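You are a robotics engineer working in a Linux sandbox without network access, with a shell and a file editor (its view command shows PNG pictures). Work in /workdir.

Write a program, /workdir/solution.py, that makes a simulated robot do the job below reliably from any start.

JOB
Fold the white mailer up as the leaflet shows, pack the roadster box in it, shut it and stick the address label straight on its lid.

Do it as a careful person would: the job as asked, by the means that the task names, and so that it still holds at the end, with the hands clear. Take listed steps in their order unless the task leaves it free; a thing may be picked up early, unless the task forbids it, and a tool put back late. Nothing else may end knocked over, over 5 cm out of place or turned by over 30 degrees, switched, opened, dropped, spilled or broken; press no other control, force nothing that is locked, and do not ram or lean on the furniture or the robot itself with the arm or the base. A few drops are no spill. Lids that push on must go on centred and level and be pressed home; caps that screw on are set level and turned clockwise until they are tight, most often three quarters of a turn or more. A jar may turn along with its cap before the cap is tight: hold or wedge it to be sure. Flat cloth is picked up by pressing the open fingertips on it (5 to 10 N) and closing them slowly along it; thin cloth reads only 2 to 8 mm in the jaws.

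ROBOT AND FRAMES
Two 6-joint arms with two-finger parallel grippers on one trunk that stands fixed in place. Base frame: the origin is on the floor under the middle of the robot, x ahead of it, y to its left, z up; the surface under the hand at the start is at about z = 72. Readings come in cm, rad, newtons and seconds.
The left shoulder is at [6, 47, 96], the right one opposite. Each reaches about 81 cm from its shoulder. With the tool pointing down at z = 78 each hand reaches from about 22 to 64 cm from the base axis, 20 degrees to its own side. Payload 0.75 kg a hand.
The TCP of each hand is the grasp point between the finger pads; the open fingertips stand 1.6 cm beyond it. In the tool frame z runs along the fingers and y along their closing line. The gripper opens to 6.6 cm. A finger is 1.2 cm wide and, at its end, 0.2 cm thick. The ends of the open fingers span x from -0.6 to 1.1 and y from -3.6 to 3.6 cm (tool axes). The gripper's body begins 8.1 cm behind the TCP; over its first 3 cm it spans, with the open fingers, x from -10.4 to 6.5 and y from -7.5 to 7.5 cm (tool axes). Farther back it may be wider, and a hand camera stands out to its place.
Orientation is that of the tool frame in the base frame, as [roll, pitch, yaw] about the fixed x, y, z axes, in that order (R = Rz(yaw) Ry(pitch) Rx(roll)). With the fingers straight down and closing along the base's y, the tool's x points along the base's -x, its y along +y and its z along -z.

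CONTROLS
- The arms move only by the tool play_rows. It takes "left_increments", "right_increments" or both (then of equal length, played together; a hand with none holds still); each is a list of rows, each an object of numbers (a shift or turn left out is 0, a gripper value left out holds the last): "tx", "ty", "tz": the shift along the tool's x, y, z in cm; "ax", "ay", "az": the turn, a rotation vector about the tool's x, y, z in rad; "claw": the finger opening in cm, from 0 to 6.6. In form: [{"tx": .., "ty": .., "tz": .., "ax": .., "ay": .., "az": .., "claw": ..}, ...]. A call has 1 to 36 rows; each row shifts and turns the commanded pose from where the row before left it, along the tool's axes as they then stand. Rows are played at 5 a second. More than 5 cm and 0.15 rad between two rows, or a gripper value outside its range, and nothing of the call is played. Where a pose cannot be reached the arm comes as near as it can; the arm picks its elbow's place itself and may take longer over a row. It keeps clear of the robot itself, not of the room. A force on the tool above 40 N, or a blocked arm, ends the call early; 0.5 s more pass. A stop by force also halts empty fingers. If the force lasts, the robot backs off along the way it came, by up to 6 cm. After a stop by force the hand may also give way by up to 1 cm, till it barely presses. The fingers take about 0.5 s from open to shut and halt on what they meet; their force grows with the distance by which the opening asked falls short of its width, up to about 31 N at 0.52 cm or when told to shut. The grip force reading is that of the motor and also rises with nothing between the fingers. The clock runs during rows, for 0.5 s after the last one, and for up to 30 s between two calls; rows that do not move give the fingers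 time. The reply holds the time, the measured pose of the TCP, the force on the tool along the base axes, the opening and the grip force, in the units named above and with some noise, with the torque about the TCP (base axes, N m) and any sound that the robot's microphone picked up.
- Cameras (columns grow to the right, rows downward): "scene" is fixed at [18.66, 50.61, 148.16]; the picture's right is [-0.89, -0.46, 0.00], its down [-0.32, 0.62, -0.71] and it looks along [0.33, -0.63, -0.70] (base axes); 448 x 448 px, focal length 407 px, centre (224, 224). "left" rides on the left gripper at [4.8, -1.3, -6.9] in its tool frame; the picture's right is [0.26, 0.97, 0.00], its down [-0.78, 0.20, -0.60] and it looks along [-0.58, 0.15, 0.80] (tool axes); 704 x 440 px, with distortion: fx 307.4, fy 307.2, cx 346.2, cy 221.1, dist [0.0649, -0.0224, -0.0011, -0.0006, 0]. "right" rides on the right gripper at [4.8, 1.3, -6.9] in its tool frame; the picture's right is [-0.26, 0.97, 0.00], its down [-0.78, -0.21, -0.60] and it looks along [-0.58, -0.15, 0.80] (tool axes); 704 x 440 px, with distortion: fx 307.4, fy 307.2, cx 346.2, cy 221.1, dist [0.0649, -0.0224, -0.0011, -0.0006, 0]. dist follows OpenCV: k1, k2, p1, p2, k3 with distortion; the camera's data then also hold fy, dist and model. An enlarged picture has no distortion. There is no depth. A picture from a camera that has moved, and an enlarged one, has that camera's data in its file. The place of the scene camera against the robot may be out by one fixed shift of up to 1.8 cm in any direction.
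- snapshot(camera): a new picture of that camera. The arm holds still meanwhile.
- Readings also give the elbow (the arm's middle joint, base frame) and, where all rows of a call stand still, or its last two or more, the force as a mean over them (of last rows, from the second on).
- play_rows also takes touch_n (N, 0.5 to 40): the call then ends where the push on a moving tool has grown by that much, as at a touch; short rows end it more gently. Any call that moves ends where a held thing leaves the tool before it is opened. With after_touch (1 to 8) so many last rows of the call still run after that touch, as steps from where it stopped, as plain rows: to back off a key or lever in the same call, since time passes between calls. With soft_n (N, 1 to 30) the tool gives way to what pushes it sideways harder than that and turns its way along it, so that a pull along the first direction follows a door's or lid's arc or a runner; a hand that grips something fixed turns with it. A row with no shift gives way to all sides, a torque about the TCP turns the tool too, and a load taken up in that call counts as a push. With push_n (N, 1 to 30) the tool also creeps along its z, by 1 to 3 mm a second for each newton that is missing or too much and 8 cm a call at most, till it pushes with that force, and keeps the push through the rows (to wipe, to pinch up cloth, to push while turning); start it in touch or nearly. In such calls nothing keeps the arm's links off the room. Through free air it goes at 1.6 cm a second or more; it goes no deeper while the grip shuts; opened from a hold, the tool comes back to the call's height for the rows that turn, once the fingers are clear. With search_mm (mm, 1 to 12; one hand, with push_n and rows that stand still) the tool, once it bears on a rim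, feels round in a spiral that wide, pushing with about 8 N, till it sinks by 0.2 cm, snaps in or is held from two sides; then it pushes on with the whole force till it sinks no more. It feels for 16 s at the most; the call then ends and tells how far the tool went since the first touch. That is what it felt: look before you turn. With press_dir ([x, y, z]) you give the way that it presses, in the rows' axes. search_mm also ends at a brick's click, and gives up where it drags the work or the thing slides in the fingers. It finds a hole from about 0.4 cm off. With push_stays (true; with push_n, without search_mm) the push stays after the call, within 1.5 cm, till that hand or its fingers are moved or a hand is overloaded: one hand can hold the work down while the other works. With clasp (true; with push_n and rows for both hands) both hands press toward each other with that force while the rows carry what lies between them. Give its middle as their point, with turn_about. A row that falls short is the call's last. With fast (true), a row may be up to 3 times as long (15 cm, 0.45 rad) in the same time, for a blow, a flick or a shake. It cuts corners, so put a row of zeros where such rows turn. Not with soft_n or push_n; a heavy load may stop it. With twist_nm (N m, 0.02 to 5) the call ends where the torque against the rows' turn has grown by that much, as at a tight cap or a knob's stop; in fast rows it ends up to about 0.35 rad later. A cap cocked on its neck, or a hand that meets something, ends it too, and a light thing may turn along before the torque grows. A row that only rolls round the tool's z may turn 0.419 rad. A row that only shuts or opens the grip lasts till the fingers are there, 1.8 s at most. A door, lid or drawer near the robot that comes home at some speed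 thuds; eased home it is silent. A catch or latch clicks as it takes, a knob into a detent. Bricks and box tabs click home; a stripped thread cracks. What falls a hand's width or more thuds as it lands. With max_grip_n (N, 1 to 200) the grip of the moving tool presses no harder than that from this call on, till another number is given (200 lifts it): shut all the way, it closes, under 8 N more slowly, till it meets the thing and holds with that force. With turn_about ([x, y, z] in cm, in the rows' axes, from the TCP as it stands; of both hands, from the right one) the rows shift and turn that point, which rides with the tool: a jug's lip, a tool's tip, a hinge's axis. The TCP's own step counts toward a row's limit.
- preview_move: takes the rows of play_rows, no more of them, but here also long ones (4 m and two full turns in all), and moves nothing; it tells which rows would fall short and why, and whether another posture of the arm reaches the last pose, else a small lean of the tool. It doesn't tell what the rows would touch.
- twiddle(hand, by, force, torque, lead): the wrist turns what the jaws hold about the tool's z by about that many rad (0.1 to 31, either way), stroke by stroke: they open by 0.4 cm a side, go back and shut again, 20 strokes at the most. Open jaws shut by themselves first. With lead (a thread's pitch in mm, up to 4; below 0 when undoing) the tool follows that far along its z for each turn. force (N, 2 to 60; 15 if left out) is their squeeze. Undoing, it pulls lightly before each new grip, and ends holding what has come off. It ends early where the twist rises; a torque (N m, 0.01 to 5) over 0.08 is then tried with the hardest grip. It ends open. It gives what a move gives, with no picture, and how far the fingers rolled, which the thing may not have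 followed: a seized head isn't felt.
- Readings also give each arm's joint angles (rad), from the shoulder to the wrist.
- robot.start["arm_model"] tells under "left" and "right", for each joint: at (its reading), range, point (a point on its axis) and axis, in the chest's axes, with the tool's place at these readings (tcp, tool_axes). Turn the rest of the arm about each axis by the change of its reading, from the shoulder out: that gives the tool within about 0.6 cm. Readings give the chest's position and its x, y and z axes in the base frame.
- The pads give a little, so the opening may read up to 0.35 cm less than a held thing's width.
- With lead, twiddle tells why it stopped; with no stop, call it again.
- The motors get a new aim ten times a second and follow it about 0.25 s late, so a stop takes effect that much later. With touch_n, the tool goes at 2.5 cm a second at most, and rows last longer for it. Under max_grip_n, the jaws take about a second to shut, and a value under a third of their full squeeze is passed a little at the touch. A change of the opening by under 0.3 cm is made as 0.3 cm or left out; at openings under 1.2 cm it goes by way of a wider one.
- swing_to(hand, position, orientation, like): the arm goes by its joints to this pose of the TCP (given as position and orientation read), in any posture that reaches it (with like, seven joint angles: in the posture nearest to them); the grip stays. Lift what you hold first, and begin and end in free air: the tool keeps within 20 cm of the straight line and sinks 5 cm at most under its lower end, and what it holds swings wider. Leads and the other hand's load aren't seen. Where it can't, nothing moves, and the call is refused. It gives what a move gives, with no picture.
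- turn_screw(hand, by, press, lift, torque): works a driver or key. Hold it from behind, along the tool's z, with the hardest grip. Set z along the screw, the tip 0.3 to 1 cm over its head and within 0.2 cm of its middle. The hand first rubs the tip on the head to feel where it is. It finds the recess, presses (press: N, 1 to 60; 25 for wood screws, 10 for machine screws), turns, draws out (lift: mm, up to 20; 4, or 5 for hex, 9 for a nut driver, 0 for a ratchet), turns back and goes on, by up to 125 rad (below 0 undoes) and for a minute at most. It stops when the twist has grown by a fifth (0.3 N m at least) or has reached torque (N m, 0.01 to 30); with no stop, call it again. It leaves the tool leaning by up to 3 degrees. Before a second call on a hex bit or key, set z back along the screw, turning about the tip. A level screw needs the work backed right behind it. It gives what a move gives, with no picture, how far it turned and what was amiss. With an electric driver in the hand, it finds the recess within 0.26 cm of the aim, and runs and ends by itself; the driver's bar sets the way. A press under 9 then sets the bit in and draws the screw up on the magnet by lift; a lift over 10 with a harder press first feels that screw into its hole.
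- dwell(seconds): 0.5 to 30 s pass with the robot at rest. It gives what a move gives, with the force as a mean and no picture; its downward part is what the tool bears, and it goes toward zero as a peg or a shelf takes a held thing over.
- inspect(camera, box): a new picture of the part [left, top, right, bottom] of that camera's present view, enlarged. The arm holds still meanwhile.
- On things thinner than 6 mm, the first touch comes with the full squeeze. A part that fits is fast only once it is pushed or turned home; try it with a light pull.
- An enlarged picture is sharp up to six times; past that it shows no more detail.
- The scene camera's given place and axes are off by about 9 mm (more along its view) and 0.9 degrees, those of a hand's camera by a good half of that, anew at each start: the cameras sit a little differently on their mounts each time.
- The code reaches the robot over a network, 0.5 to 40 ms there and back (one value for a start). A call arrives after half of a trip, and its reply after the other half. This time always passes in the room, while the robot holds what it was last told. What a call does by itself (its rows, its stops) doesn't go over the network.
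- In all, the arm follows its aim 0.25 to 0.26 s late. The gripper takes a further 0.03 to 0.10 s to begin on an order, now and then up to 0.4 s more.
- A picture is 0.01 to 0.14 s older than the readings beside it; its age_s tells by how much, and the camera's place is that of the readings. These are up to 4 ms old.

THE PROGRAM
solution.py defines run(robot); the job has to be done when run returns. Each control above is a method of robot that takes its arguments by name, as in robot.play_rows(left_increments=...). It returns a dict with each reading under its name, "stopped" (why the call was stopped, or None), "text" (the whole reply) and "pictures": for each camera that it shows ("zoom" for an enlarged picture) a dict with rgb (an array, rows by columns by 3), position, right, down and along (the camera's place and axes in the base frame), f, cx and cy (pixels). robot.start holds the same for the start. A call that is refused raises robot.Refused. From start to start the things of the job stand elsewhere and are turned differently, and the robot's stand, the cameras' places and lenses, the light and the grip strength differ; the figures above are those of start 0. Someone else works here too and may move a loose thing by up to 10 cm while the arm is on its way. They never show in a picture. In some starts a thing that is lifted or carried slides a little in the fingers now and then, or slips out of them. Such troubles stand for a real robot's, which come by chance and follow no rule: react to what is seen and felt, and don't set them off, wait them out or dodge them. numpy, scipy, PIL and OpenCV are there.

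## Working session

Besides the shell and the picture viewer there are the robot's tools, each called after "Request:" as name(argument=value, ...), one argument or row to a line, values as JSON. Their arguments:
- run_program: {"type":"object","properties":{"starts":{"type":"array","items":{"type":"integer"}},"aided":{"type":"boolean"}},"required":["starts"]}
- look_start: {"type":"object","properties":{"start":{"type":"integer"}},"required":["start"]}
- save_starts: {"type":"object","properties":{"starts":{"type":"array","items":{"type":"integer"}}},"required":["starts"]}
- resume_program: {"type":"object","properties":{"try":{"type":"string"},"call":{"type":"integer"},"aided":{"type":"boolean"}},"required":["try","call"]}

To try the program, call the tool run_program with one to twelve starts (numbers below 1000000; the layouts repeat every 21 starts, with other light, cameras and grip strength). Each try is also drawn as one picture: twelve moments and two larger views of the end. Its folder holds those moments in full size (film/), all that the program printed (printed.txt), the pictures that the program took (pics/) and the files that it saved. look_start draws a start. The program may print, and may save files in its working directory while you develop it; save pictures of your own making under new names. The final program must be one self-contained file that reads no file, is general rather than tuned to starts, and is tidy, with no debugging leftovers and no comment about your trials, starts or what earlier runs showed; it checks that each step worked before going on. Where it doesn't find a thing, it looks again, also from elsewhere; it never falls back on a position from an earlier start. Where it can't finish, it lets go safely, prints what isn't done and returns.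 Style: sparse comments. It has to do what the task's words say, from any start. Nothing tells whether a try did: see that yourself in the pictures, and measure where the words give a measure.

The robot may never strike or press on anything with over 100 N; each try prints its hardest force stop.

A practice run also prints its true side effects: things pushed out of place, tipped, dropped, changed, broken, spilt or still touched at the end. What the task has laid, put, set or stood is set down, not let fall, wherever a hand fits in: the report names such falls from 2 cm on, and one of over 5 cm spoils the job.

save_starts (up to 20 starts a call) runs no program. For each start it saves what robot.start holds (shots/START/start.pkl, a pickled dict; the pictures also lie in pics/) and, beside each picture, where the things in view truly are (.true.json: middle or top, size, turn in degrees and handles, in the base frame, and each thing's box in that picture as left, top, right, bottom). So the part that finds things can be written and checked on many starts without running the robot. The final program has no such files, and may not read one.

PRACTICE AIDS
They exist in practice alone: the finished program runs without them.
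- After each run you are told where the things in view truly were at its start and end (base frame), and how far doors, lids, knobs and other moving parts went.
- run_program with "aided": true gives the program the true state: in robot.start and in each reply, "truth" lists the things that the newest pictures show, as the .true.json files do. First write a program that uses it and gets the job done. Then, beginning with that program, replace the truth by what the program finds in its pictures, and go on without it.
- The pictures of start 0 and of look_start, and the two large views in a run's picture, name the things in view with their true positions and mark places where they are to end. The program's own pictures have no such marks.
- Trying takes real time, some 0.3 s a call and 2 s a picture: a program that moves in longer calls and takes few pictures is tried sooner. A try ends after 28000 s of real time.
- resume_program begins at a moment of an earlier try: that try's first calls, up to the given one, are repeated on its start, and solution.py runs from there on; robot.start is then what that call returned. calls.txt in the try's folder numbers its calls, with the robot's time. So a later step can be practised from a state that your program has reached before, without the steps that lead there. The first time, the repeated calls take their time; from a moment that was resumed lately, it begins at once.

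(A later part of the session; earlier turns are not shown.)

Request:
resume_program(
  try="108_start5",
  call=256,
  aided=true,
)

```text
start 5: the program ran to its end; ended at 757 s after 257 calls; force stops 0; side effects: parcel back is still touched; parcel lid is still touched; parcel flap is still touched; picture: runs/117_start5/film.png
truly, at the start (base frame, cm): white mailer middle [32.4, -2.4, 72.1], turned -83.0 degrees; roadster box middle [56.9, 15.1, 73.7], turned -73.0 degrees; white mailer inside top [32.8, -2.4, 72.3], turned -83.0 degrees; address label middle [48.8, -32.7, 79.5], turned -107.0 degrees; label feeder middle [52.9, -33.9, 75.7], turned -107.0 degrees; white mailer right inner wall middle [34.3, -19.0, 72.1], turned to 0.0 degrees (shut 90.0, open 0.0); white mailer right wall top middle [34.0, -16.3, 72.1], turned to 0.0 degrees (shut 90.0, open 0.0); white mailer right back ear middle [41.1, -12.2, 72.1], turned to 0.0 degrees (shut 90.0, open 0.0); white mailer left outer wall middle [31.1, 8.7, 72.1], turned to -0.0 degrees (shut 90.0, open 0.0); white mailer left back ear middle [38.6, 9.1, 72.1], turned to 0.0 degrees (shut 90.0, open 0.0); white mailer left wall top middle [30.8, 11.5, 72.1], turned to 0.0 degrees (shut 90.0, open 0.0); white mailer right outer wall middle [33.7, -13.6, 72.1], turned to -0.0 degrees (shut 90.0, open 0.0); white mailer left inner wall middle [30.5, 14.1, 72.1], turned to 0.0 degrees (shut 90.0, open 0.0); white mailer right lid wing middle [48.7, -10.0, 72.1], turned to 0.0 degrees (shut 90.0, open 0.0); white mailer left front ear middle [23.7, 7.4, 72.1], turned to -0.0 degrees (shut 90.0, open 0.0); white mailer back wall middle [40.0, -1.5, 72.1], turned to -0.0 degrees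 (shut 90.0, open 0.0)
truly, at the end (base frame, cm): white mailer middle [27.5, -1.8, 72.2], turned -90.0 degrees; roadster box middle [27.0, -1.4, 74.0], turned -90.0 degrees; address label middle [48.8, -32.7, 79.5], turned -107.0 degrees; white mailer tuck flap middle [23.7, -1.8, 78.3], turned to 128.0 degrees (shut 90.0, open 0.0); white mailer lid middle [27.8, -1.8, 78.6], turned to 69.5 degrees (shut 90.0, open 0.0); white mailer right back ear middle [30.5, -10.3, 74.4], turned to 89.5 degrees (shut 90.0, open 0.0); white mailer back wall middle [32.7, -1.7, 74.6], turned to 91.6 degrees (shut 90.0, open 0.0); white mailer front wall middle [22.3, -1.8, 74.5], turned to 89.5 degrees (shut 90.0, open 0.0); white mailer right inner wall middle [27.6, -9.9, 74.5], turned to 85.4 degrees (shut 90.0, open 0.0); white mailer right wall top middle [27.6, -10.3, 76.9], turned to 95.1 degrees (shut 90.0, open 0.0); white mailer right outer wall middle [27.6, -10.6, 74.6], turned to 89.4 degrees (shut 90.0, open 0.0); white mailer right lid wing middle [27.8, -11.1, 79.0], turned to -11.3 degrees (shut 90.0, open 0.0); white mailer left wall top middle [27.5, 6.8, 76.9], turned to 95.3 degrees (shut 90.0, open 0.0); white mailer left lid wing middle [27.8, 7.6, 79.0], turned to -11.1 degrees (shut 90.0, open 0.0); white mailer right front ear middle [24.6, -10.3, 74.4], turned to 89.4 degrees (shut 90.0, open 0.0); white mailer left outer wall middle [27.5, 7.1, 74.6], turned to 89.4 degrees (shut 90.0, open 0.0)
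truly, parts that move: white mailer right inner wall turns from 90 (shut) to 0 (open) degrees: 0 at the start, 0 to 110.5 on the way, 85.4 at the end; white mailer right wall top turns from 90 (shut) to 0 (open) degrees: 0 at the start, 0 to 99.3 on the way, 95.1 at the end; white mailer right back ear turns from 90 (shut) to 0 (open) degrees: 0 at the start, -1.2 to 140.2 on the way, 89.5 at the end; white mailer left outer wall turns from 90 (shut) to 0 (open) degrees: -0 at the start, -0 to 90.5 on the way, 89.4 at the end; white mailer left back ear turns from 90 (shut) to 0 (open) degrees: 0 at the start, 0 to 90 on the way, 89.4 at the end; white mailer left wall top turns from 90 (shut) to 0 (open) degrees: 0 at the start, 0 to 95.4 on the way, 95.3 at the end; white mailer right outer wall turns from 90 (shut) to 0 (open) degrees: -0 at the start, -0 to 90.5 on the way, 89.4 at the end; white mailer left inner wall turns from 90 (shut) to 0 (open) degrees: 0 at the start, 0 to 111 on the way, 85.2 at the end
```

```bash
cd /workdir/runs; cat $(ls -d * | tail -1)/log.txt | cut -c1-170
```

```text
     261 roll l [16.7 -1.7 4.2] e[0. 0. 0.] w6.2 x=34.9 y=3.4 yaw=-90 F=82 B=92 lid=-14 LFE=78 LBE=88 LO=47 LT=32 LI=1 RFE=-20 RBE=-1 RW=-1 RO=1 RT=1
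     262 roll l [13.9 -1.7 5.5] e[0. 0. 0.] w6.2 LFE=82 LO=62 LT=35
     263 roll l [10.4 -1.6 5.8] e[-0.5 -0.1 0.1] w6.2 LFE=90 LBE=90 LO=90 LT=41 LI=2
     264 roll l [9.7 -1.2 5.4] e[-0.1 -0. -0.1] w6.1 LT=63 LI=8
     265 roll l [9.3 -0.8 4.8] e[-0.1 0. 0.1] w6.2 LT=66 LI=37
     266 roll l [8.6 -0.6 3.9] e[-0.1 -0. 0.1] w4.7 LO=87 LT=81 LI=48
     267 roll l [7.8 -0.7 3.1] e[0. -0.1 -0.1] w3.1 LT=79 LI=64
     268 roll l [7.6 -0.6 2.5] e[-0.1 -0. 0.2] w2.5 LO=88 LT=78 LI=73
  ! 269 stopped in row 3 (left hand): the held thing left the tool
     273 roll l [8.1 -0.4 2.4] e[-0.2 0.2 0.2] w1.3 LO=89 LT=72 LI=103
     273 roll l [8.1 -0.4 2.4] e[-0.2 0.2 0.2] w1.3 
     274 roll l [8.2 -0.4 2.4] e[-0.3 0.2 0.2] w0.8 LT=69 LI=111
     275 roll l [8.8 -0.6 2.1] e[-0. 0. -0.1] w1.8 | r [7.7 5. 2.8] e[0.1 -0.3 -0. ] w0.2 yaw=-91 LT=72 LI=108 RW=-3
     276 roll l [9.2 -0.7 1.7] e[-0.1 -0.1 -0.2] w2.6 | r [7.7 5. 2.8] e[0.1 -0.3 -0. ] w0.2 LT=73 LI=107
     277 roll l [9.1 -0.6 1.6] e[-0.1 -0. 0. ] w2.6 | r [7.7 5. 2.8] e[0.1 -0.3 -0. ] w0.2 
     278 roll l [9.1 -0.6 1.2] e[-0.1 -0. -0.1] w2.5 | r [7.7 5. 2.8] e[0.2 -0.3 -0. ] w0.2 LT=75 LI=106
     279 roll l [9.1 -0.7 1. ] e[-0. -0.1 -0.1] w2.4 | r [7.7 5. 2.8] e[0.2 -0.3 -0. ] w0.2 
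     280 roll l [8.9 -0.6 0.7] e[0. -0. -0.2] w2.4 | r [7.7 5. 2.8] e[0.2 -0.3 -0. ] w0.2 
     281 roll l [8.2 -0.6 2.3] e[-0.1 -0. 0.1] w1.3 LT=74
     282 roll l [8.2 -0.6 2.3] e[-0.2 -0. 0.1] w0.8 
     283 roll l [8.7 -0.6 2. ] e[-0.1 -0. -0.2] w1.8 | r [7.7 5. 2.8] e[0.2 -0.3 -0.1] w0.2 LT=75
     284 roll l [9. -0.6 1.7] e[-0.3 -0. -0.2] w2.3 | r [7.7 5. 2.8] e[0.2 -0.3 -0.1] w0.2 LT=76 LI=104
     285 roll l [8.9 -0.6 1.7] e[-0.3 -0. 0.1] w2.2 | r [7.7 5. 2.8] e[0.2 -0.3 -0.1] w0.2 
     286 roll l [9.1 -0.5 1.1] e[-0.1 0.1 -0.2] w2.5 | r [7.7 5. 2.8] e[0.2 -0.3 -0.1] w0.2 
     287 roll l [9. -0.6 1. ] e[-0.1 0. -0.1] w2.5 | r [7.7 5. 2.8] e[0.2 -0.3 -0.1] w0.2 
     288 roll l [8.9 -0.5 0.7] e[-0. 0.1 -0.2] w2.5 | r [7.7 5. 2.8] e[0.2 -0.3 -0.1] w0.2 F=83 LI=103
     289 roll l [8.3 -0.6 7.1] e[-0.2 0. 0.1] w3.5 | r [7.7 5. 2.8] e[0.2 -0.3 -0.1] w0.2 x=34.7
     290 roll l [8.4 -0.7 5.1] e[0.2 -0.1 -0.3] w0.0 yaw=-90 LT=78 LI=101 RW=-1
  ! 291 heard: click, click
     291 roll l [8.3 -0.7 5.1] e[0.1 -0.1 -0.1] w0.0 LO=90 LT=84 LI=96
     292 roll l [8. -0.6 9.1] e[-0.2 0. 0.1] w0.0 LI=95 RW=-0
  [293] roll left: 
== right_side @299 sim 463 real 104 cpu 1
  [307] pinch left: F=88 lid=-16 LI=96
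  [311] hold_side left: y=5.9
  fit [316, 320] r1.2 share 0.43 1.0s x=34.7-0.07 y=5.9-0.13 yaw=-90-0.1 LT=85+6 LI=96-5
  [330] fold_ear right back: RBE=82
  [338] fold_ear right front: RFE=82
  fit [343, 346] r1.2 share 0.42 1.2s x=34.7-0.09 y=6.0-0.09 yaw=-90+0.2 LT=85+6 LI=96-5
  [355] sweep right: y=6.3 B=90 LT=86 LI=95 RFE=84 RBE=86 RO=45 RT=34 RI=2
     360 roll r [16.5 -1.6 4.3] e[-0.1 0.1 0.1] w6.2 
     361 roll r [14. -1.6 5.4] e[0. 0.1 -0.1] w6.1 RFE=86 RBE=87 RO=59 RT=37
     362 roll r [10.3 -1.6 5.9] e[-0.5 -0.1 0.2] w6.1 RFE=90 RBE=90 RO=90 RT=40
     363 roll r [9.6 -1.2 5.5] e[-0.3 -0.1 0. ] w6.1 RT=65 RI=6
     364 roll r [9.3 -0.9 4.7] e[-0.2 -0.1 -0. ] w6.1 RT=91 RI=8
     365 roll r [8.5 -0.6 4. ] e[-0.1 0. 0.2] w4.6 RO=88 RT=99 RI=23
     366 roll r [7.8 -0.6 3.4] e[-0. 0. 0.3] w3.2 RI=38
     367 roll r [7.4 -0.5 2.9] e[-0.3 0.1 0.6] w2.6 RI=45
     368 roll r [7.8 -0.5 2.8] e[-0.5 0.1 0.6] w1.7 yaw=-89 RO=89 RT=94 RI=66
     369 roll r [7.8 -0.5 2.9] e[-0.6 0.1 0.7] w1.6 RT=91 RI=70
     370 roll r [8.2 -0.5 2.9] e[-0.3 0.1 0.5] w0.9 yaw=-90 RO=90 RT=70 RI=110
     371 roll r [8.3 -0.6 2.6] e[-0.5 0. 0.4] w1.6 | l [9. -0. 2.] e[0.1 -0.2 -0. ] w0.9 x=34.5 yaw=-89 RT=71 RI=104
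     372 roll r [8.8 -0.6 2.4] e[-0.4 -0. 0.5] w2.4 | l [9. -0.2 2. ] e[0.1 -0.4 -0. ] w0.9 RI=108
  ! 373 heard: click, click
     373 roll r [8.9 -0.7 2.1] e[-0.4 -0.1 0.5] w2.3 | l [9. -0.2 2. ] e[0.1 -0.4 -0. ] w0.9 RT=81 RI=100
     374 roll r [8.8 -0.6 1.5] e[-0.4 -0. 0.2] w2.2 | l [9. -0.2 2. ] e[0.1 -0.4 -0. ] w0.9 
     375 roll r [8.9 -0.6 1.1] e[-0.2 -0. 0. ] w2.6 | l [9. -0.2 2. ] e[0.1 -0.4 -0. ] w0.9 F=89 RT=82 RI=98
     376 roll r [8.9 -0.6 0.9] e[-0. 0. -0.] w2.5 | l [9. -0.2 1.9] e[0.1 -0.4 -0.1] w0.9 
     377 roll r [8.2 -0.7 7.3] e[-0.3 -0.1 0.3] w3.5 | l [9. -0.2 2. ] e[0.1 -0.4 -0.1] w0.9 RI=97
     378 roll r [8.3 -0.9 5.2] e[0.1 -0.3 -0.2] w0.0 
     379 roll r [8.3 -0.8 5.1] e[0.1 -0.2 -0.1] w0.0 RT=84
     380 roll r [8. -0.6 9.1] e[-0.2 -0. 0.1] w0.0 RI=94
  [381] roll right: 
  fit [386, 390] r1.2 share 0.38 0.4s x=34.4-0.10 y=6.4-0.10 yaw=-89+0.2 LT=86+5 LI=94-3 RT=85+5 RI=94-4
== pack @398 sim 609 real 388 cpu 6
  fit [402, 405] r2.4 share 0.45 0.9s x=36.7-0.05 y=0.0-0.06 yaw=-90+0.2 LT=85+6 RT=85+4 RI=94-6
     413 take_box l [20.2 20.8 1.7] e[-0.2 0. 0. ] w6.6 x=36.7 y=0.0 yaw=-90 lid=-17
     414 take_box l [20.2 20.9 1.7] e[-0.2 0.1 -0. ] w4.3 
  [415] take_box: 
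     416 pack l [0.1 -0.8 6.3] e[0.1 -0.1 -0.2] w4.3 
     417 pack l [0.2 -0.8 1.7] e[0.2 -0.1 -0.3] w4.3 lid=-20
     419 pack l [-0.1 -3. 11.8] e[-0.1 0. 0.1] w5.1 
== left_wing @419 sim 639 real 429 cpu 9
  fit [423, 425] r2.4 share 0.46 0.9s x=36.7+0.02 y=-0.1+0.00 yaw=-90+0.1
     433 hold_flap r [3.9 9.4 16.6] e[-0.1 0.1 0.2] w4.0 
  [436] pinch right: x=37.0 y=-0.2 yaw=-89 lid=-23 flap=27
     437 hold_flap r [4.4 4.3 17.2] e[0.4 0.3 0.2] w0.2 x=35.8 y=-0.7 yaw=-90 B=91 lid=-4 flap=10
  [438] hold_flap right 30: 
     443 fold_wing l [9.4 8.6 11.2] e[-0. -0. -0.1] w5.0 
     444 fold_wing l [7. 5.2 10.8] e[1.3 1.6 -0. ] w2.7 | r [4.6 4.1 17.2] e[0.6 0.1 0.2] w0.2 x=35.1 y=-1.1 yaw=-88 lid=-7 flap=12 LW=34
     445 fold_wing l [6.2 5.1 10.3] e[1.3 1.1 -0.6] w1.1 | r [5.4 5. 17.1] e[1.4 1. 0. ] w0.2 x=34.9 y=-1.7 yaw=-90 lid=-14 flap=19 LW=42
     446 fold_wing l [13.4 5.2 14.1] e[0.1 0. -0.1] w5.0 | r [4.9 4.2 16.3] e[0.9 0.2 -0.7] w0.2 x=31.6 yaw=-87 lid=-26 flap=30 LW=29
  [447] fold_wing left: 
== right_wing @453 sim 680 real 494 cpu 10
  fit [458, 461] r2.4 share 0.05 1.2s x=31.6+2.84 y=-1.7+0.12 yaw=-87+0.8 lid=-20+16 flap=11-12 LW=29+59
     466 hold_flap l [4. 8.9 16.4] e[0. -0. -0.1] w4.0 B=90 lid=-20 flap=11
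  [469] pinch left: x=31.8 flap=18
     470 hold_flap l [4.4 5.4 16.5] e[0.4 0.2 -0.6] w0.2 x=31.3 y=-1.3 lid=-6 flap=5
  [471] hold_flap left 6: 
     476 fold_wing r [9.4 9.5 11. ] e[0. 0.1 -0.1] w5.0 B=91
     477 fold_wing r [6.6 5. 10.9] e[0.9 0.8 -0.2] w2.7 | l [4.5 4.5 16.3] e[0.5 -0.8 -0.8] w0.2 x=27.9 y=-0.5 yaw=-90 lid=-18 flap=15 RW=42
     478 fold_wing r [5.5 5.4 10.8] e[0.7 0.7 -0.3] w1.1 | l [4.9 4.9 15.9] e[0.9 -0.3 -1.1] w0.2 y=-0.3 yaw=-91 lid=-20 flap=18
     479 fold_wing r [13.3 5.7 14.5] e[0. -0.1 -0. ] w5.0 | l [4.8 4.5 15.3] e[0.8 -0.7 -1.8] w0.2 x=26.1 y=-0.7 yaw=-89 B=90 lid=-26 flap=25 RW=21
  [480] fold_wing right: 
     484 right_wing l [4.1 4.9 13.9] e[0.1 -0.5 -1. ] w0.2 x=27.8 y=-1.4 yaw=-88 flap=114
     485 right_wing l [4.4 4.3 15.1] e[0.4 -0.6 -1.1] w0.2 lid=-24 flap=75
== shut @488 sim 727 real 582 cpu 13
  fit [493, 496] r2.4 share 0.15 1.1s x=27.9+2.30 y=-1.3-0.01 yaw=-88+0.8 lid=-19+13 flap=59-9 RW=21+96
     504 shut r [4.7 5.6 2.3] e[0.2 -0.1 -0.5] w0.0 x=27.4 y=-1.2 yaw=-90 lid=-17 flap=59
     509 shut l [0.5 -1.5 9.9] e[-0. 0.6 0.4] w2.6 | r [4.5 5.4 2.8] e[-0. -0.2 -0. ] w0.0 x=27.9 y=-1.6 B=91 lid=43 flap=127 LW=18 LT=95 RW=13 RT=93 RI=86
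  ! 510 left hand out of reach, approached as far as the arm can: row 4 (row 4: the arm would meet the robot's body; short by 0.4 cm and 0.0 rad)
     510 shut l [0.5 -2.6 6.5] e[-0. -0.4 -3.1] w3.3 | r [4.5 5.3 2.8] e[-0. -0.3 0. ] w0.0 lid=68 flap=128 LW=-10 LI=85 RW=-10 RT=95 RI=85
STOPPED move:201 < move:1026 < both:620 < shut:906 < <lambda>:1064 Trouble('a pose was out of reach')
     l tip [ 0.49 -2.56  6.49] err [-0.01 -0.45 -3.09] w 3.3
     r tip [4.5  5.35 2.8 ] err [-0.  -0.3  0. ] w 0.0
  [511] stop: 
```

```bash
cd /workdir; grep -n "def " dev/ops*.py | cut -c1-150; ls runs/117_start5/d*.png
```

```text
dev/ops0.py:1:def home(g, *hands):
dev/ops0.py:3:def approach(g, m, p, R, w, back=4, up=4):
dev/ops0.py:7:def hover(g, m, u, v, by=35, az=0, w=6.6):
dev/ops0.py:10:def press(g, h, force=23):
dev/ops0.py:13:def unhold(g, h):
dev/ops0.py:16:def leave(g, h, by=6, up=10):
dev/ops0.py:19:def wallpt(sv, u, r, a, off=0):
dev/ops1.py:1:def about(axis, a): return rv(unit(axis) * np.radians(a))
dev/ops1.py:2:def turned(p, R, centre, axis, a):
dev/ops1.py:4:def shut(g, h, at, force=200):
dev/ops1.py:8:def pry(g, d, m, o, E, n, path, cam, tilt=8, G=6, w=5.5, speed=5, hold=None):
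dev/ops1.py:19:def rod(g, d, m, o, sv, top, then=()):
dev/ops1.py:26:    def at(p, f=ZERO): return m(tipat(p, R, 6.6, -UP), R, 6.6, f)
dev/ops1.py:27:    def arc(a, F=0, u=7.3):
dev/ops1.py:37:def front(g, d, m, o, to):
dev/ops1.py:40:    def edge(a, w, z=None): return m([10.3, -5.3 - 4.5 * C(a) + w / 2, z or max(.8, 4.5 * S(a) - 2.3)], R, w)
dev/ops1.py:46:    def at(m, a): return m(*turned(p - UP * .5 * min(1, max(a, 0) / 20), R, hinge, -U, a), 0)
dev/ops1.py:52:def back(g, d, m, o):
dev/ops1.py:55:def back2(g, d, m, o):
dev/ops1.py:61:    def pose(a, lid=None, drift=0, off=0, w=6.6, u=6.5, F=0, tilt=30, raised=0):
dev/ops2.py:1:def finger(R, w, side, depth=8):
dev/ops2.py:5:def against(folds, name, u, v, R, w=0, side=None, depth=4):
dev/ops2.py:11:def hold(g, d, m, to=None):
dev/ops2.py:13:    def edge(a, w, z=None): return m([3.2 + ((z or 1.8) - 1.8) * .47, -5.4 - 4.74 * C(a) + w / 2, z or 1.8], R, w)
dev/ops2.py:18:def bear(g, h, force=15):
dev/ops2.py:21:def ear(g, d, m, sv):
dev/ops2.py:23:    def at(e, a, rho=3, up=0):
dev/ops2.py:31:def flap(a, top): return dict(ROW=a, RWT=min(top * .7, 60 + top / 6), RIW=top - min(top * .7, 60 + top / 6))
dev/ops2.py:32:def pryflap(g, d, m, o):
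dev/ops2.py:38:def roll(g, d, m):
dev/ops2.py:40:    def tilt(by): return tool([S(by), -.1, C(by)], V)
dev/ops2.py:41:    def edge(a, top, out=0):
dev/ops2.py:43:    def at(a, top, by, w=0, rho=3.2):
dev/ops3.py:1:def backpose(m, a, w, out=0, u=7.2, r=3.0, by=60):
dev/ops3.py:4:def holdback(g, d, m, a, to=None):
dev/ops3.py:11:def earpose(m, sv, e, a=90, rho=3.3, back=0, r=1.7):
dev/ops3.py:15:def ear(g, d, m, sv, a0=90, dwell=6):
dev/ops3.py:24:def crease(g, d, m):
dev/ops3.py:26:    def at(a, F=ZERO): return m(against(dict(FW=a), "FW", 5, -9.2, R), R, 0, F)
dev/ops3.py:30:def sweep(g, d, m, o):
dev/ops3.py:32:    def at(a, top, rho=3.2): return m(against(flap(a, top), "RIW", 14.31 + rho, 0, R), R, 0)
dev/ops3.py:41:def roll(g, d, m, v=-.6):
dev/ops3.py:43:    def tilt(by): return tool([S(by), -.12, C(by)], V)
dev/ops3.py:44:    def at(a, top, by, w=5, rho=3.0):
dev/ops4.py:1:def tabpos(d, side="right"):
dev/ops4.py:4:def seat(g, d, m, o, v=-.6):
dev/ops4.py:6:    def push(N, F, z, w): return m([8.06 + w / 2, v, z], R, w, N * U - F * UP), (*P, None, m(ZERO, f=-N * U - 12 * UP)[3])
dev/ops4.py:12:def click(g, d, m, v=-.6):
dev/ops4.py:17:def sidepose(m, w, out=0):
dev/ops4.py:19:def holdside(g, d, m):
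dev/ops4.py:23:def letgo(g, h, by=9, up=0, w=4):
dev/ops4.py:25:def roll(g, d, m, o, v=-.6):
dev/ops4.py:27:    def at(a, top, wall, rho, w, by=0, N=0, F=0):
dev/ops4.py:33:    def play(path, **kw): a, b = zip(*path); g.move(**{h: a, o.h: b}, free=False, **kw); d.at(h); d.note(g.robot.snapshot(camera="scene
dev/ops4.py:40:def roll(g, d, m, o, v=-.6):
dev/ops4.py:42:    def at(a, top, wall, rho, w, by=0):
dev/ops4.py:45:    def look(): d.at(h, g.last[h + "_gripper_force"]); d.note(g.robot.snapshot(camera="scene")); print(tabpos(d, h), d.T["white mailer"
dev/ops4.py:55:    def push(N, F, z, w): return m([8.06 + w / 2, v, z], R, w, N * U - F * UP), (*P, None, m(ZERO, f=-N * U - 15 * UP)[3])
dev/ops5.py:1:def pack(g, d, m):
dev/ops5.py:10:def lidnow(d): return dict(BW=d.T["white mailer back wall"]["now"], LID=d.T["white mailer lid"]["now"])
dev/ops5.py:11:def wing(g, d, m, folds):
dev/ops5.py:13:    def at(e, s=2.9, back=0):
dev/ops5.py:22:def tuck(g, d, m, folds):
dev/ops5.py:24:    def at(a, lid, w, out=0):
dev/ops5.py:32:def flappose(m, folds, w, out=0, by=30, F=0):
dev/ops5.py:35:def holdflap(g, d, m, folds, lid=-12):
dev/ops5.py:42:def tuck(g, d, m, folds):
dev/ops5.py:48:def flappose(m, folds, w, out=0, by=30, F=0):
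dev/ops5.py:51:def holdflap(g, d, m, folds, by=30, lid=0):
dev/ops5.py:58:def tuck(g, d, m, folds):
dev/ops5.py:64:def close(g, d, m, folds):
dev/ops5.py:66:    def at(lid, tf, back=0):
dev/ops5.py:74:def close(g, d, m, folds):
dev/ops5.py:76:    def at(lid, tf, F=0, G=0, wide=0, back=0):
dev/ops5.py:81:    def on(lid, G):
dev/ops5.py:90:def watch(g, h, at, az, by=60, far=24):
dev/ops5.py:93:def backstop(g, d, m):
dev/ops5.py:96:def close(g, d, m, o, folds):
dev/ops5.py:98:    def at(lid, tf, F=0, G=0, wide=0, back=0):
dev/ops5.py:104:    def on(lid, G):
dev/ops5.py:107:    def play(path): a, b = zip(*path); g.move(**{h: a, o.h: b}, speed=5, free=False); d.at(h); d.shot("close", w=70)
dev/ops5.py:114:def wing(g, d, m, folds):
dev/ops5.py:116:    def at(e, w=5, s=2.8, back=0):
dev/ops5.py:126:def holdflap(g, d, m, folds, by=30, lid=0):
dev/ops5.py:135:def wing(g, d, m, o, folds):
dev/ops5.py:137:    def at(e, F=4.5, w=5, s=3, back=0):
dev/ops5.py:141:    def play(path, **kw): a, b = zip(*path); g.move(**{h: a, o.h: b}, free=False, **kw); d.at(h); d.shot("wing", cam=h)
dev/ops5.py:148:def close(g, d, m, o, folds):
dev/ops5.py:150:    def at(lid, tf, F=0, G=0, wide=0, back=0):
dev/ops5.py:156:    def play(path, **kw): a, b = zip(*path); g.move(**{h: a, o.h: b}, speed=5, free=False, **kw); d.at(h); d.shot("close", w=70)
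dev/ops5.py:166:def close(g, d, m, o, folds):
dev/ops5.py:168:    def at(lid, tf, F=0, G=0, wide=0, back=0):
dev/ops5.py:174:    def play(path, **kw): a, b = zip(*path); g.move(**{h: a, o.h: b}, speed=5, free=False, **kw); d.at(h); d.shot("close", w=70)
dev/ops5.py:188:def close(g, d, m, o, folds):
dev/ops5.py:190:    def at(lid, tf, F=0, G=0, wide=0, back=0):
dev/ops5.py:196:    def play(path, speed=5, **kw): a, b = zip(*path); g.move(**{h: a, o.h: b}, speed=speed, free=False, **kw); d.at(h); d.shot("close"
dev/ops5.py:205:    def on(lid, by, w, G):
dev/ops5.py:210:def home(g, *hands):
dev/ops6.py:1:def peel(g, d):
dev/ops6.py:11:def shift(g, d, m, to):
dev/ops6.py:17:def stick(g, d, m, o):
dev/ops6.py:19:    def at(a, w=0, lift=0): return m([2.1, 4.2 - 7.05 * C(a), top + 7.05 * S(a) + lift], R, w)
dev/ops6.py:20:    def show(tag): d.at(h); d.shot(tag, cam=o.h); t = d.T["address label"]; M = d.M(); print("    label", M[0].T @ (t["centre"] - M[1])
dev/ops6.py:34:def stick(g, d, m, o):
dev/ops6.py:36:    def at(v, z, w=0): return m([2.1, v, top + z], R, w)
dev/ops6.py:37:    def show(tag): d.at(h); d.shot(tag, cam=o.h); t = d.T["address label"]; M = d.M(); print("    label", M[0].T @ (t["centre"] - M[1])
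runs/117_start5/d0293.png
runs/117_start5/d0307.png
runs/117_start5/d0311.png
runs/117_start5/d0330.png
runs/117_start5/d0338.png
runs/117_start5/d0355.png
runs/117_start5/d0381.png
runs/117_start5/d0415.png
runs/117_start5/d0436.png
runs/117_start5/d0438.png
runs/117_start5/d0447.png
runs/117_start5/d0469.png
runs/117_start5/d0471.png
runs/117_start5/d0480.png
runs/117_start5/d0511.png
```

```bash
cd /workdir; sed -n 48,50p dev/ops5.py; sed -n 126,147p dev/ops5.py; sed -n 1,10p dev/ops2.py; python3 - <<'P'
import cv2,numpy as np
ims=[cv2.resize(cv2.imread(f'/workdir/runs/117_start5/d0{n}.png'),(420,420)) for n in (436,438,447)]
cv2.imwrite('/workdir/v/a.png',np.hstack(ims))
P
```

```text
def flappose(m, folds, w, out=0, by=30, F=0):
    Q, t = placed(folds)["TF"]; R = tool(C(by) * Q @ V + S(by) * U, -U if by > 20 else U)
    return m(Q @ [4, 22.2, .14] + t - R[:, 2] * out, R, w, -F * placed(folds)["LID"][0] @ V)
def holdflap(g, d, m, folds, by=30, lid=0):
    h = m.h; then = [flappose(m, folds | dict(LID=lid - a * .12, TF=a), 0, 0, by) for a in (0, 15, 30, 45, 60, 80, 100)][:1 if by > 20 else 9]
    first = flappose(m, folds, 4, 0, by); R = then[0][1]
    g.goto(h, [(first[0] - 5 * R[:, 2], R, 4), (first[0], R)], 8, then=then); print(gap(g, h, then))
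    g.move(**{h: [(first[0], R, 0)]}, speed=3, free=False, wait=3); d.at(h)
    g.move(**{h: [(first[0], R, 0, -12 * UP), flappose(m, folds | dict(LID=lid, TF=0), 0, 0, by, 12)]}, speed=4, free=False); d.at(h)
    folds = folds | dict(LID=lid, TF=0); m = Side(WORK, m.sign)
    g.move(**{h: [g.arm[h].goal, flappose(m, folds, 0, 0, by), flappose(m, folds, 0, 0, by, 14)]}, speed=4, free=False); d.at(h); d.shot("held", w=80)
    return folds
def wing(g, d, m, o, folds):
    h = m.h; arm = g.arm[h]; P = *g.arm[o.h].goal, None; F0 = g.arm[o.h].f
    def at(e, F=4.5, w=5, s=3, back=0):
        R = lean(55, np.interp(e, [0, 90], [22, 8])); f = folds | dict(RLW=e)
        x = m(against(f, "RLW", 7.71 + s, 16.2, R, w, -V) - R[:, 2] * back, R, w, F * placed(f)["RLW"][0][:, 2])
        return x, (*P, F0 - x[3])
    def play(path, **kw): a, b = zip(*path); g.move(**{h: a, o.h: b}, free=False, **kw); d.at(h); d.shot("wing", cam=h)
    path = [at(-18, 0), at(10, 2), at(35), at(60), at(80), at(100), at(120, 4, 3.8), at(135, 2, 2.7)]
    g.goto(h, [at(-18, 0, 5, 3.2, 5)[0]], then=[x[0] for x in path])
    g.move(**{h: path[0][:1]}, speed=10)
    play(path[1:4], speed=6); play(path[4:], speed=6)
    play([at(162, 0, 1.1)], speed=2, wait=5)
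    play([at(125, 0, 4), at(100, 0), at(80, 0), at(76, 0, 5, 3, 6)], speed=8)
def finger(R, w, side, depth=8):
    """Points along the edges of one finger (or both, for side None), from the middle between the tips."""
    ks = (-1, 1) if side is None else (np.sign(R[:, 1] @ side),)
    return np.array([[x * min(.6 + .33 * s, 2.7), k * (w / 2 + (min(.2 + .42 * s, 2.5) if t else .085 * s)), -s] for k in ks for s in np.arange(0, depth, .15) for x in (-1, 0, 1) for t in (0, 1)]) @ R.T
def against(folds, name, u, v, R, w=0, side=None, depth=4):
    """Where the tool has to be for a finger to bear on a panel's outer face with its tip over (u, v)."""
    Q, t = placed(folds)[name]; tip = ZERO if side is None else -tipat(ZERO, R, w, side)
    P = (finger(R, w, side, depth) - tip) @ Q + [u, v, 0]; outline = np.array(PANELS[name][3], np.float32)
    on = [p[2] for p in P if cv2.pointPolygonTest(outline, (float(p[0]), float(p[1])), False) >= 0]
    return Q @ [u, v, -max(on, default=0)] + t - tip
```

View /workdir/v/a.png

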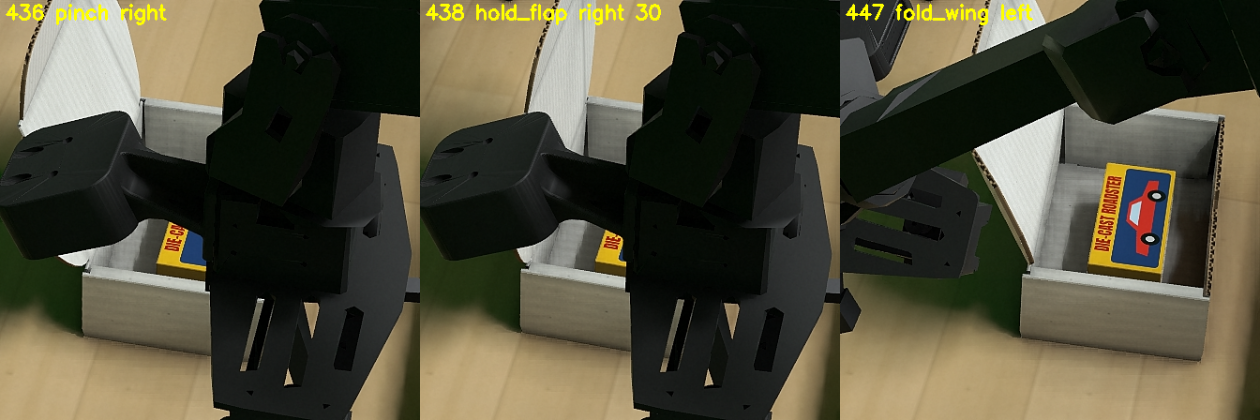

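```bash
cd /workdir/src; wc -l *.py; cat c_card.py; grep -n "^class \|^ def \|^    def \|^def " e_job.py
```

```text
  141 a_kin.py
  147 b_rig.py
   52 c_card.py
  258 d_see.py
   63 dry.py
   35 dry1.py
  349 e_job.py
   24 off.py
   15 t1.py
   13 t_box.py
   20 t_lab.py
   19 t_post.py
    3 t_scan.py
    8 x1.py
  127 z_dev.py
 1274 total

"#The mailer, in its own axes: u along its length, v toward the lid, and up"
CARD = .28
def symmetric(half): return half + [(-u, v) for u, v in half[::-1]]
def cut_blank():
    """Each panel's parent, a point on its crease, the crease's direction and the outline."""
    panels = {"base": (None, ZERO, U, symmetric([(8.83, -5.26), (8.83, 5.26)])),
              "front": ("base", -5.26 * V, -U, symmetric([(0, -8.92), (.54, -9.06), (.93, -9.46), (1.08, -10), (8.5, -10), (8.5, -5.26)])[:-1]),
              "back": ("base", 5.26 * V, U, symmetric([(8.5, 5.26), (8.5, 10.07)])),
              "lid": ("back", 10.07 * V, U, symmetric([(7.71, 10.07), (7.71, 20.22)])),
              "flap": ("lid", 20.22 * V, U, symmetric([(7.18, 20.22), (7.18, 22.3), (6.9, 23.32), (6.1, 24.05), (5.1, 24.3)]))}
    for hand, side in SIDE.items():
        for name, parent, outline in (
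                ("front ear", "front", [(8.5, -9.8), (10.8, -9.62), (13.17, -8.17), (13.17, -5.87), (12.75, -5.5), (8.5, -5.5)]),
                ("back ear", "back", [(8.5, 5.5), (12.75, 5.5), (13.17, 5.87), (13.17, 8.17), (10.8, 9.6), (8.5, 9.78)]),
                ("wing", "lid", [(7.71, 10.26), (8.55, 10.48), (9.28, 11.02), (9.93, 11.82), (11.48, 14.6), (11.48, 18.13), (7.71, 19.47)]),
                ("outer", "base", [(8.83, -5.3), (13.63, -5.3), (13.63, 5.3), (8.83, 5.3)]),
                ("top", hand + " outer", [(13.63, -4.9), (14.31, -4.9), (14.31, 4.9), (13.63, 4.9)]),
                ("inner", hand + " top", [(14.31, -4.9), (18.68, -4.6), (18.68, 4.6), (14.31, 4.9)])):
            panels[f"{hand} {name}"] = parent, side * outline[0][0] * U, -side * V, [(side * u, v) for u, v in outline[::side]]
    return panels
PANELS = cut_blank()
CREASES = list(PANELS)[1:]
def placed(folds):
    """Each panel's turn and shift from the flat blank."""
    out = {"base": (np.eye(3), ZERO)}
    for name in CREASES:
        parent, at, axis, _ = PANELS[name]; R, t = out[parent]; hinge = at + UP * CARD / 2; Q = rot(axis * np.radians(folds.get(name, 0)))
        out[name] = R @ Q, R @ (hinge - Q @ hinge) + t
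    return out
def spot(folds, name, u, v, z=0):
    R, t = placed(folds)[name]
    return R @ [u, v, z] + t
def within(name, points):
    outline = np.array(PANELS[name][3]); along = np.roll(outline, -1, 0) - outline
    if name == "front": return (np.abs(points[:, :2] - [0, -7.63]) < [8.5, 2.37]).all(1)
    return (along[:, 0] * (points[:, 1:2] - outline[:, 1]) >= along[:, 1] * (points[:, :1] - outline[:, 0])).all(1)
def tip_at(p, R, opening, side):
    """Where the middle between the tips has to be for the finger on that side to have its tip at p."""
    return np.array(p, float) - R[:, 1] * np.sign(R[:, 1] @ side) * opening / 2
def against(folds, name, u, v, R, opening=0, side=None, depth=4):
    """Where the tool has to be for a finger to bear on a panel's outer face with its tip over (u, v)."""
    Q, t = placed(folds)[name]; middle = ZERO if side is None else tip_at(ZERO, R, opening, side)
    fingers = np.vstack([finger(k, opening, depth) for k in ((-1, 1) if side is None else [np.sign(R[:, 1] @ side)])])
    points = (fingers @ R.T + middle) @ Q + [u, v, 0]
    return Q @ [u, v, -max(points[within(name, points), 2], default=0)] + t + middle
class Frame:
    """Turns waypoints given in a thing's axes for the right hand into waypoints for either hand, mirrored for the left."""
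    def __init__(s, pose, hand):
        s.R = rz(pose["yaw"]) @ np.diag([SIDE[hand], 1, 1]); s.t = np.array([pose["x"], pose["y"], TABLE]); s.flip = np.diag([1, SIDE[hand], 1])
    def __call__(s, p, R=None, claw=None, force=ZERO): return s.R @ p + s.t, None if R is None else s.R @ R @ s.flip, claw, s.R @ force
    def local(s, p): return s.R.T @ (p - s.t)
6:def low(R):
9:def between(path): return [(p0 + (p1 - p0) * k, R0 @ rot(rotvec(R0.T @ R1) * k)) for (p0, R0, *_), (p1, R1, *_) in zip(path, path[1:]) for k in np.linspace(0, 1, 8)]
10:def apart(a, b): return np.hypot(a["x"] - b["x"], a["y"] - b["y"]) + abs(wrap(a["yaw"] - b["yaw"], 180)) / 10
11:def holding(box, grip, height=0): return np.array([box["x"], box["y"], TABLE + 1.7 + height]), rz(box["yaw"]) @ grip
12:def side_wall(outer, top, inner): return {"right outer": outer, "right top": top, "right inner": inner}
13:def curled(outer, rest):
16:class Hands:
18:    def __init__(s, robot):
20:    def frame(s, hand, pose=()): return Frame(s.state | dict(pose), hand)
21:    def move(s, hand, path, speed=5, **options): s.rig.move({hand: path}, speed, **options)
22:    def both(s, hand, pairs, speed=5, **options): s.rig.move(dict(zip((hand, OTHER[hand]), zip(*pairs))), speed, **options)
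23:    def fit(s, views, doubts, reach):
27:    def look(s, hand, target, sights, doubts, reach=2.4):
34:    def pinch(s, hand, at, force=200):
39:    def reach_down(s, hand, u, v, R, opening, top=CARD):
42:    def hold_base(s, hand, v, by, opening):
45:    def lift_off(s, hand):
47:    def drag(s, *poses):
61:class Survey(Hands):
63:    def sight(s, hand, toward, by, far, roll):
73:    def gauge(s, sights, enough):
83:    def survey(s):
85:    def see_box(s, near):
91:    def grip_for(s, box, route):
99:    def draw_box(s, box):
104:    def take_box(s, goal, route):
118:    def clear_box(s):
125:    def lay_out(s):
131:class Walls(Survey):
133:    def pry_ear(s, end):
143:    def lever_wall(s, end, angles, seconds):
156:    def front_wall(s):
162:    def back_wall(s):
178:class Sides(Walls):
180:    def hold_back(s, hand, pose):
188:    def hold_side(s, hand, pose):
193:    def fold_ear(s, hand, wall, seconds):
202:    def sweep(s, hand):
212:    def square_front(s, hand):
218:    def roll(s, hand):
241:    def side(s, hand):
250:    def left_side(s):
252:    def right_side(s):
256:class Lid(Sides):
258:    def pack(s):
265:    def on_flap(s, m, folds, by, opening=0, force=0):
268:    def hold_flap(s, hand, by, lid):
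274:    def fold_wing(s, hand):
284:    def left_wing(s):
287:    def right_wing(s):
294:    def shut(s):
317:class Job(Lid):
319:    def see_label(s):
327:    def label_lid(s):
```

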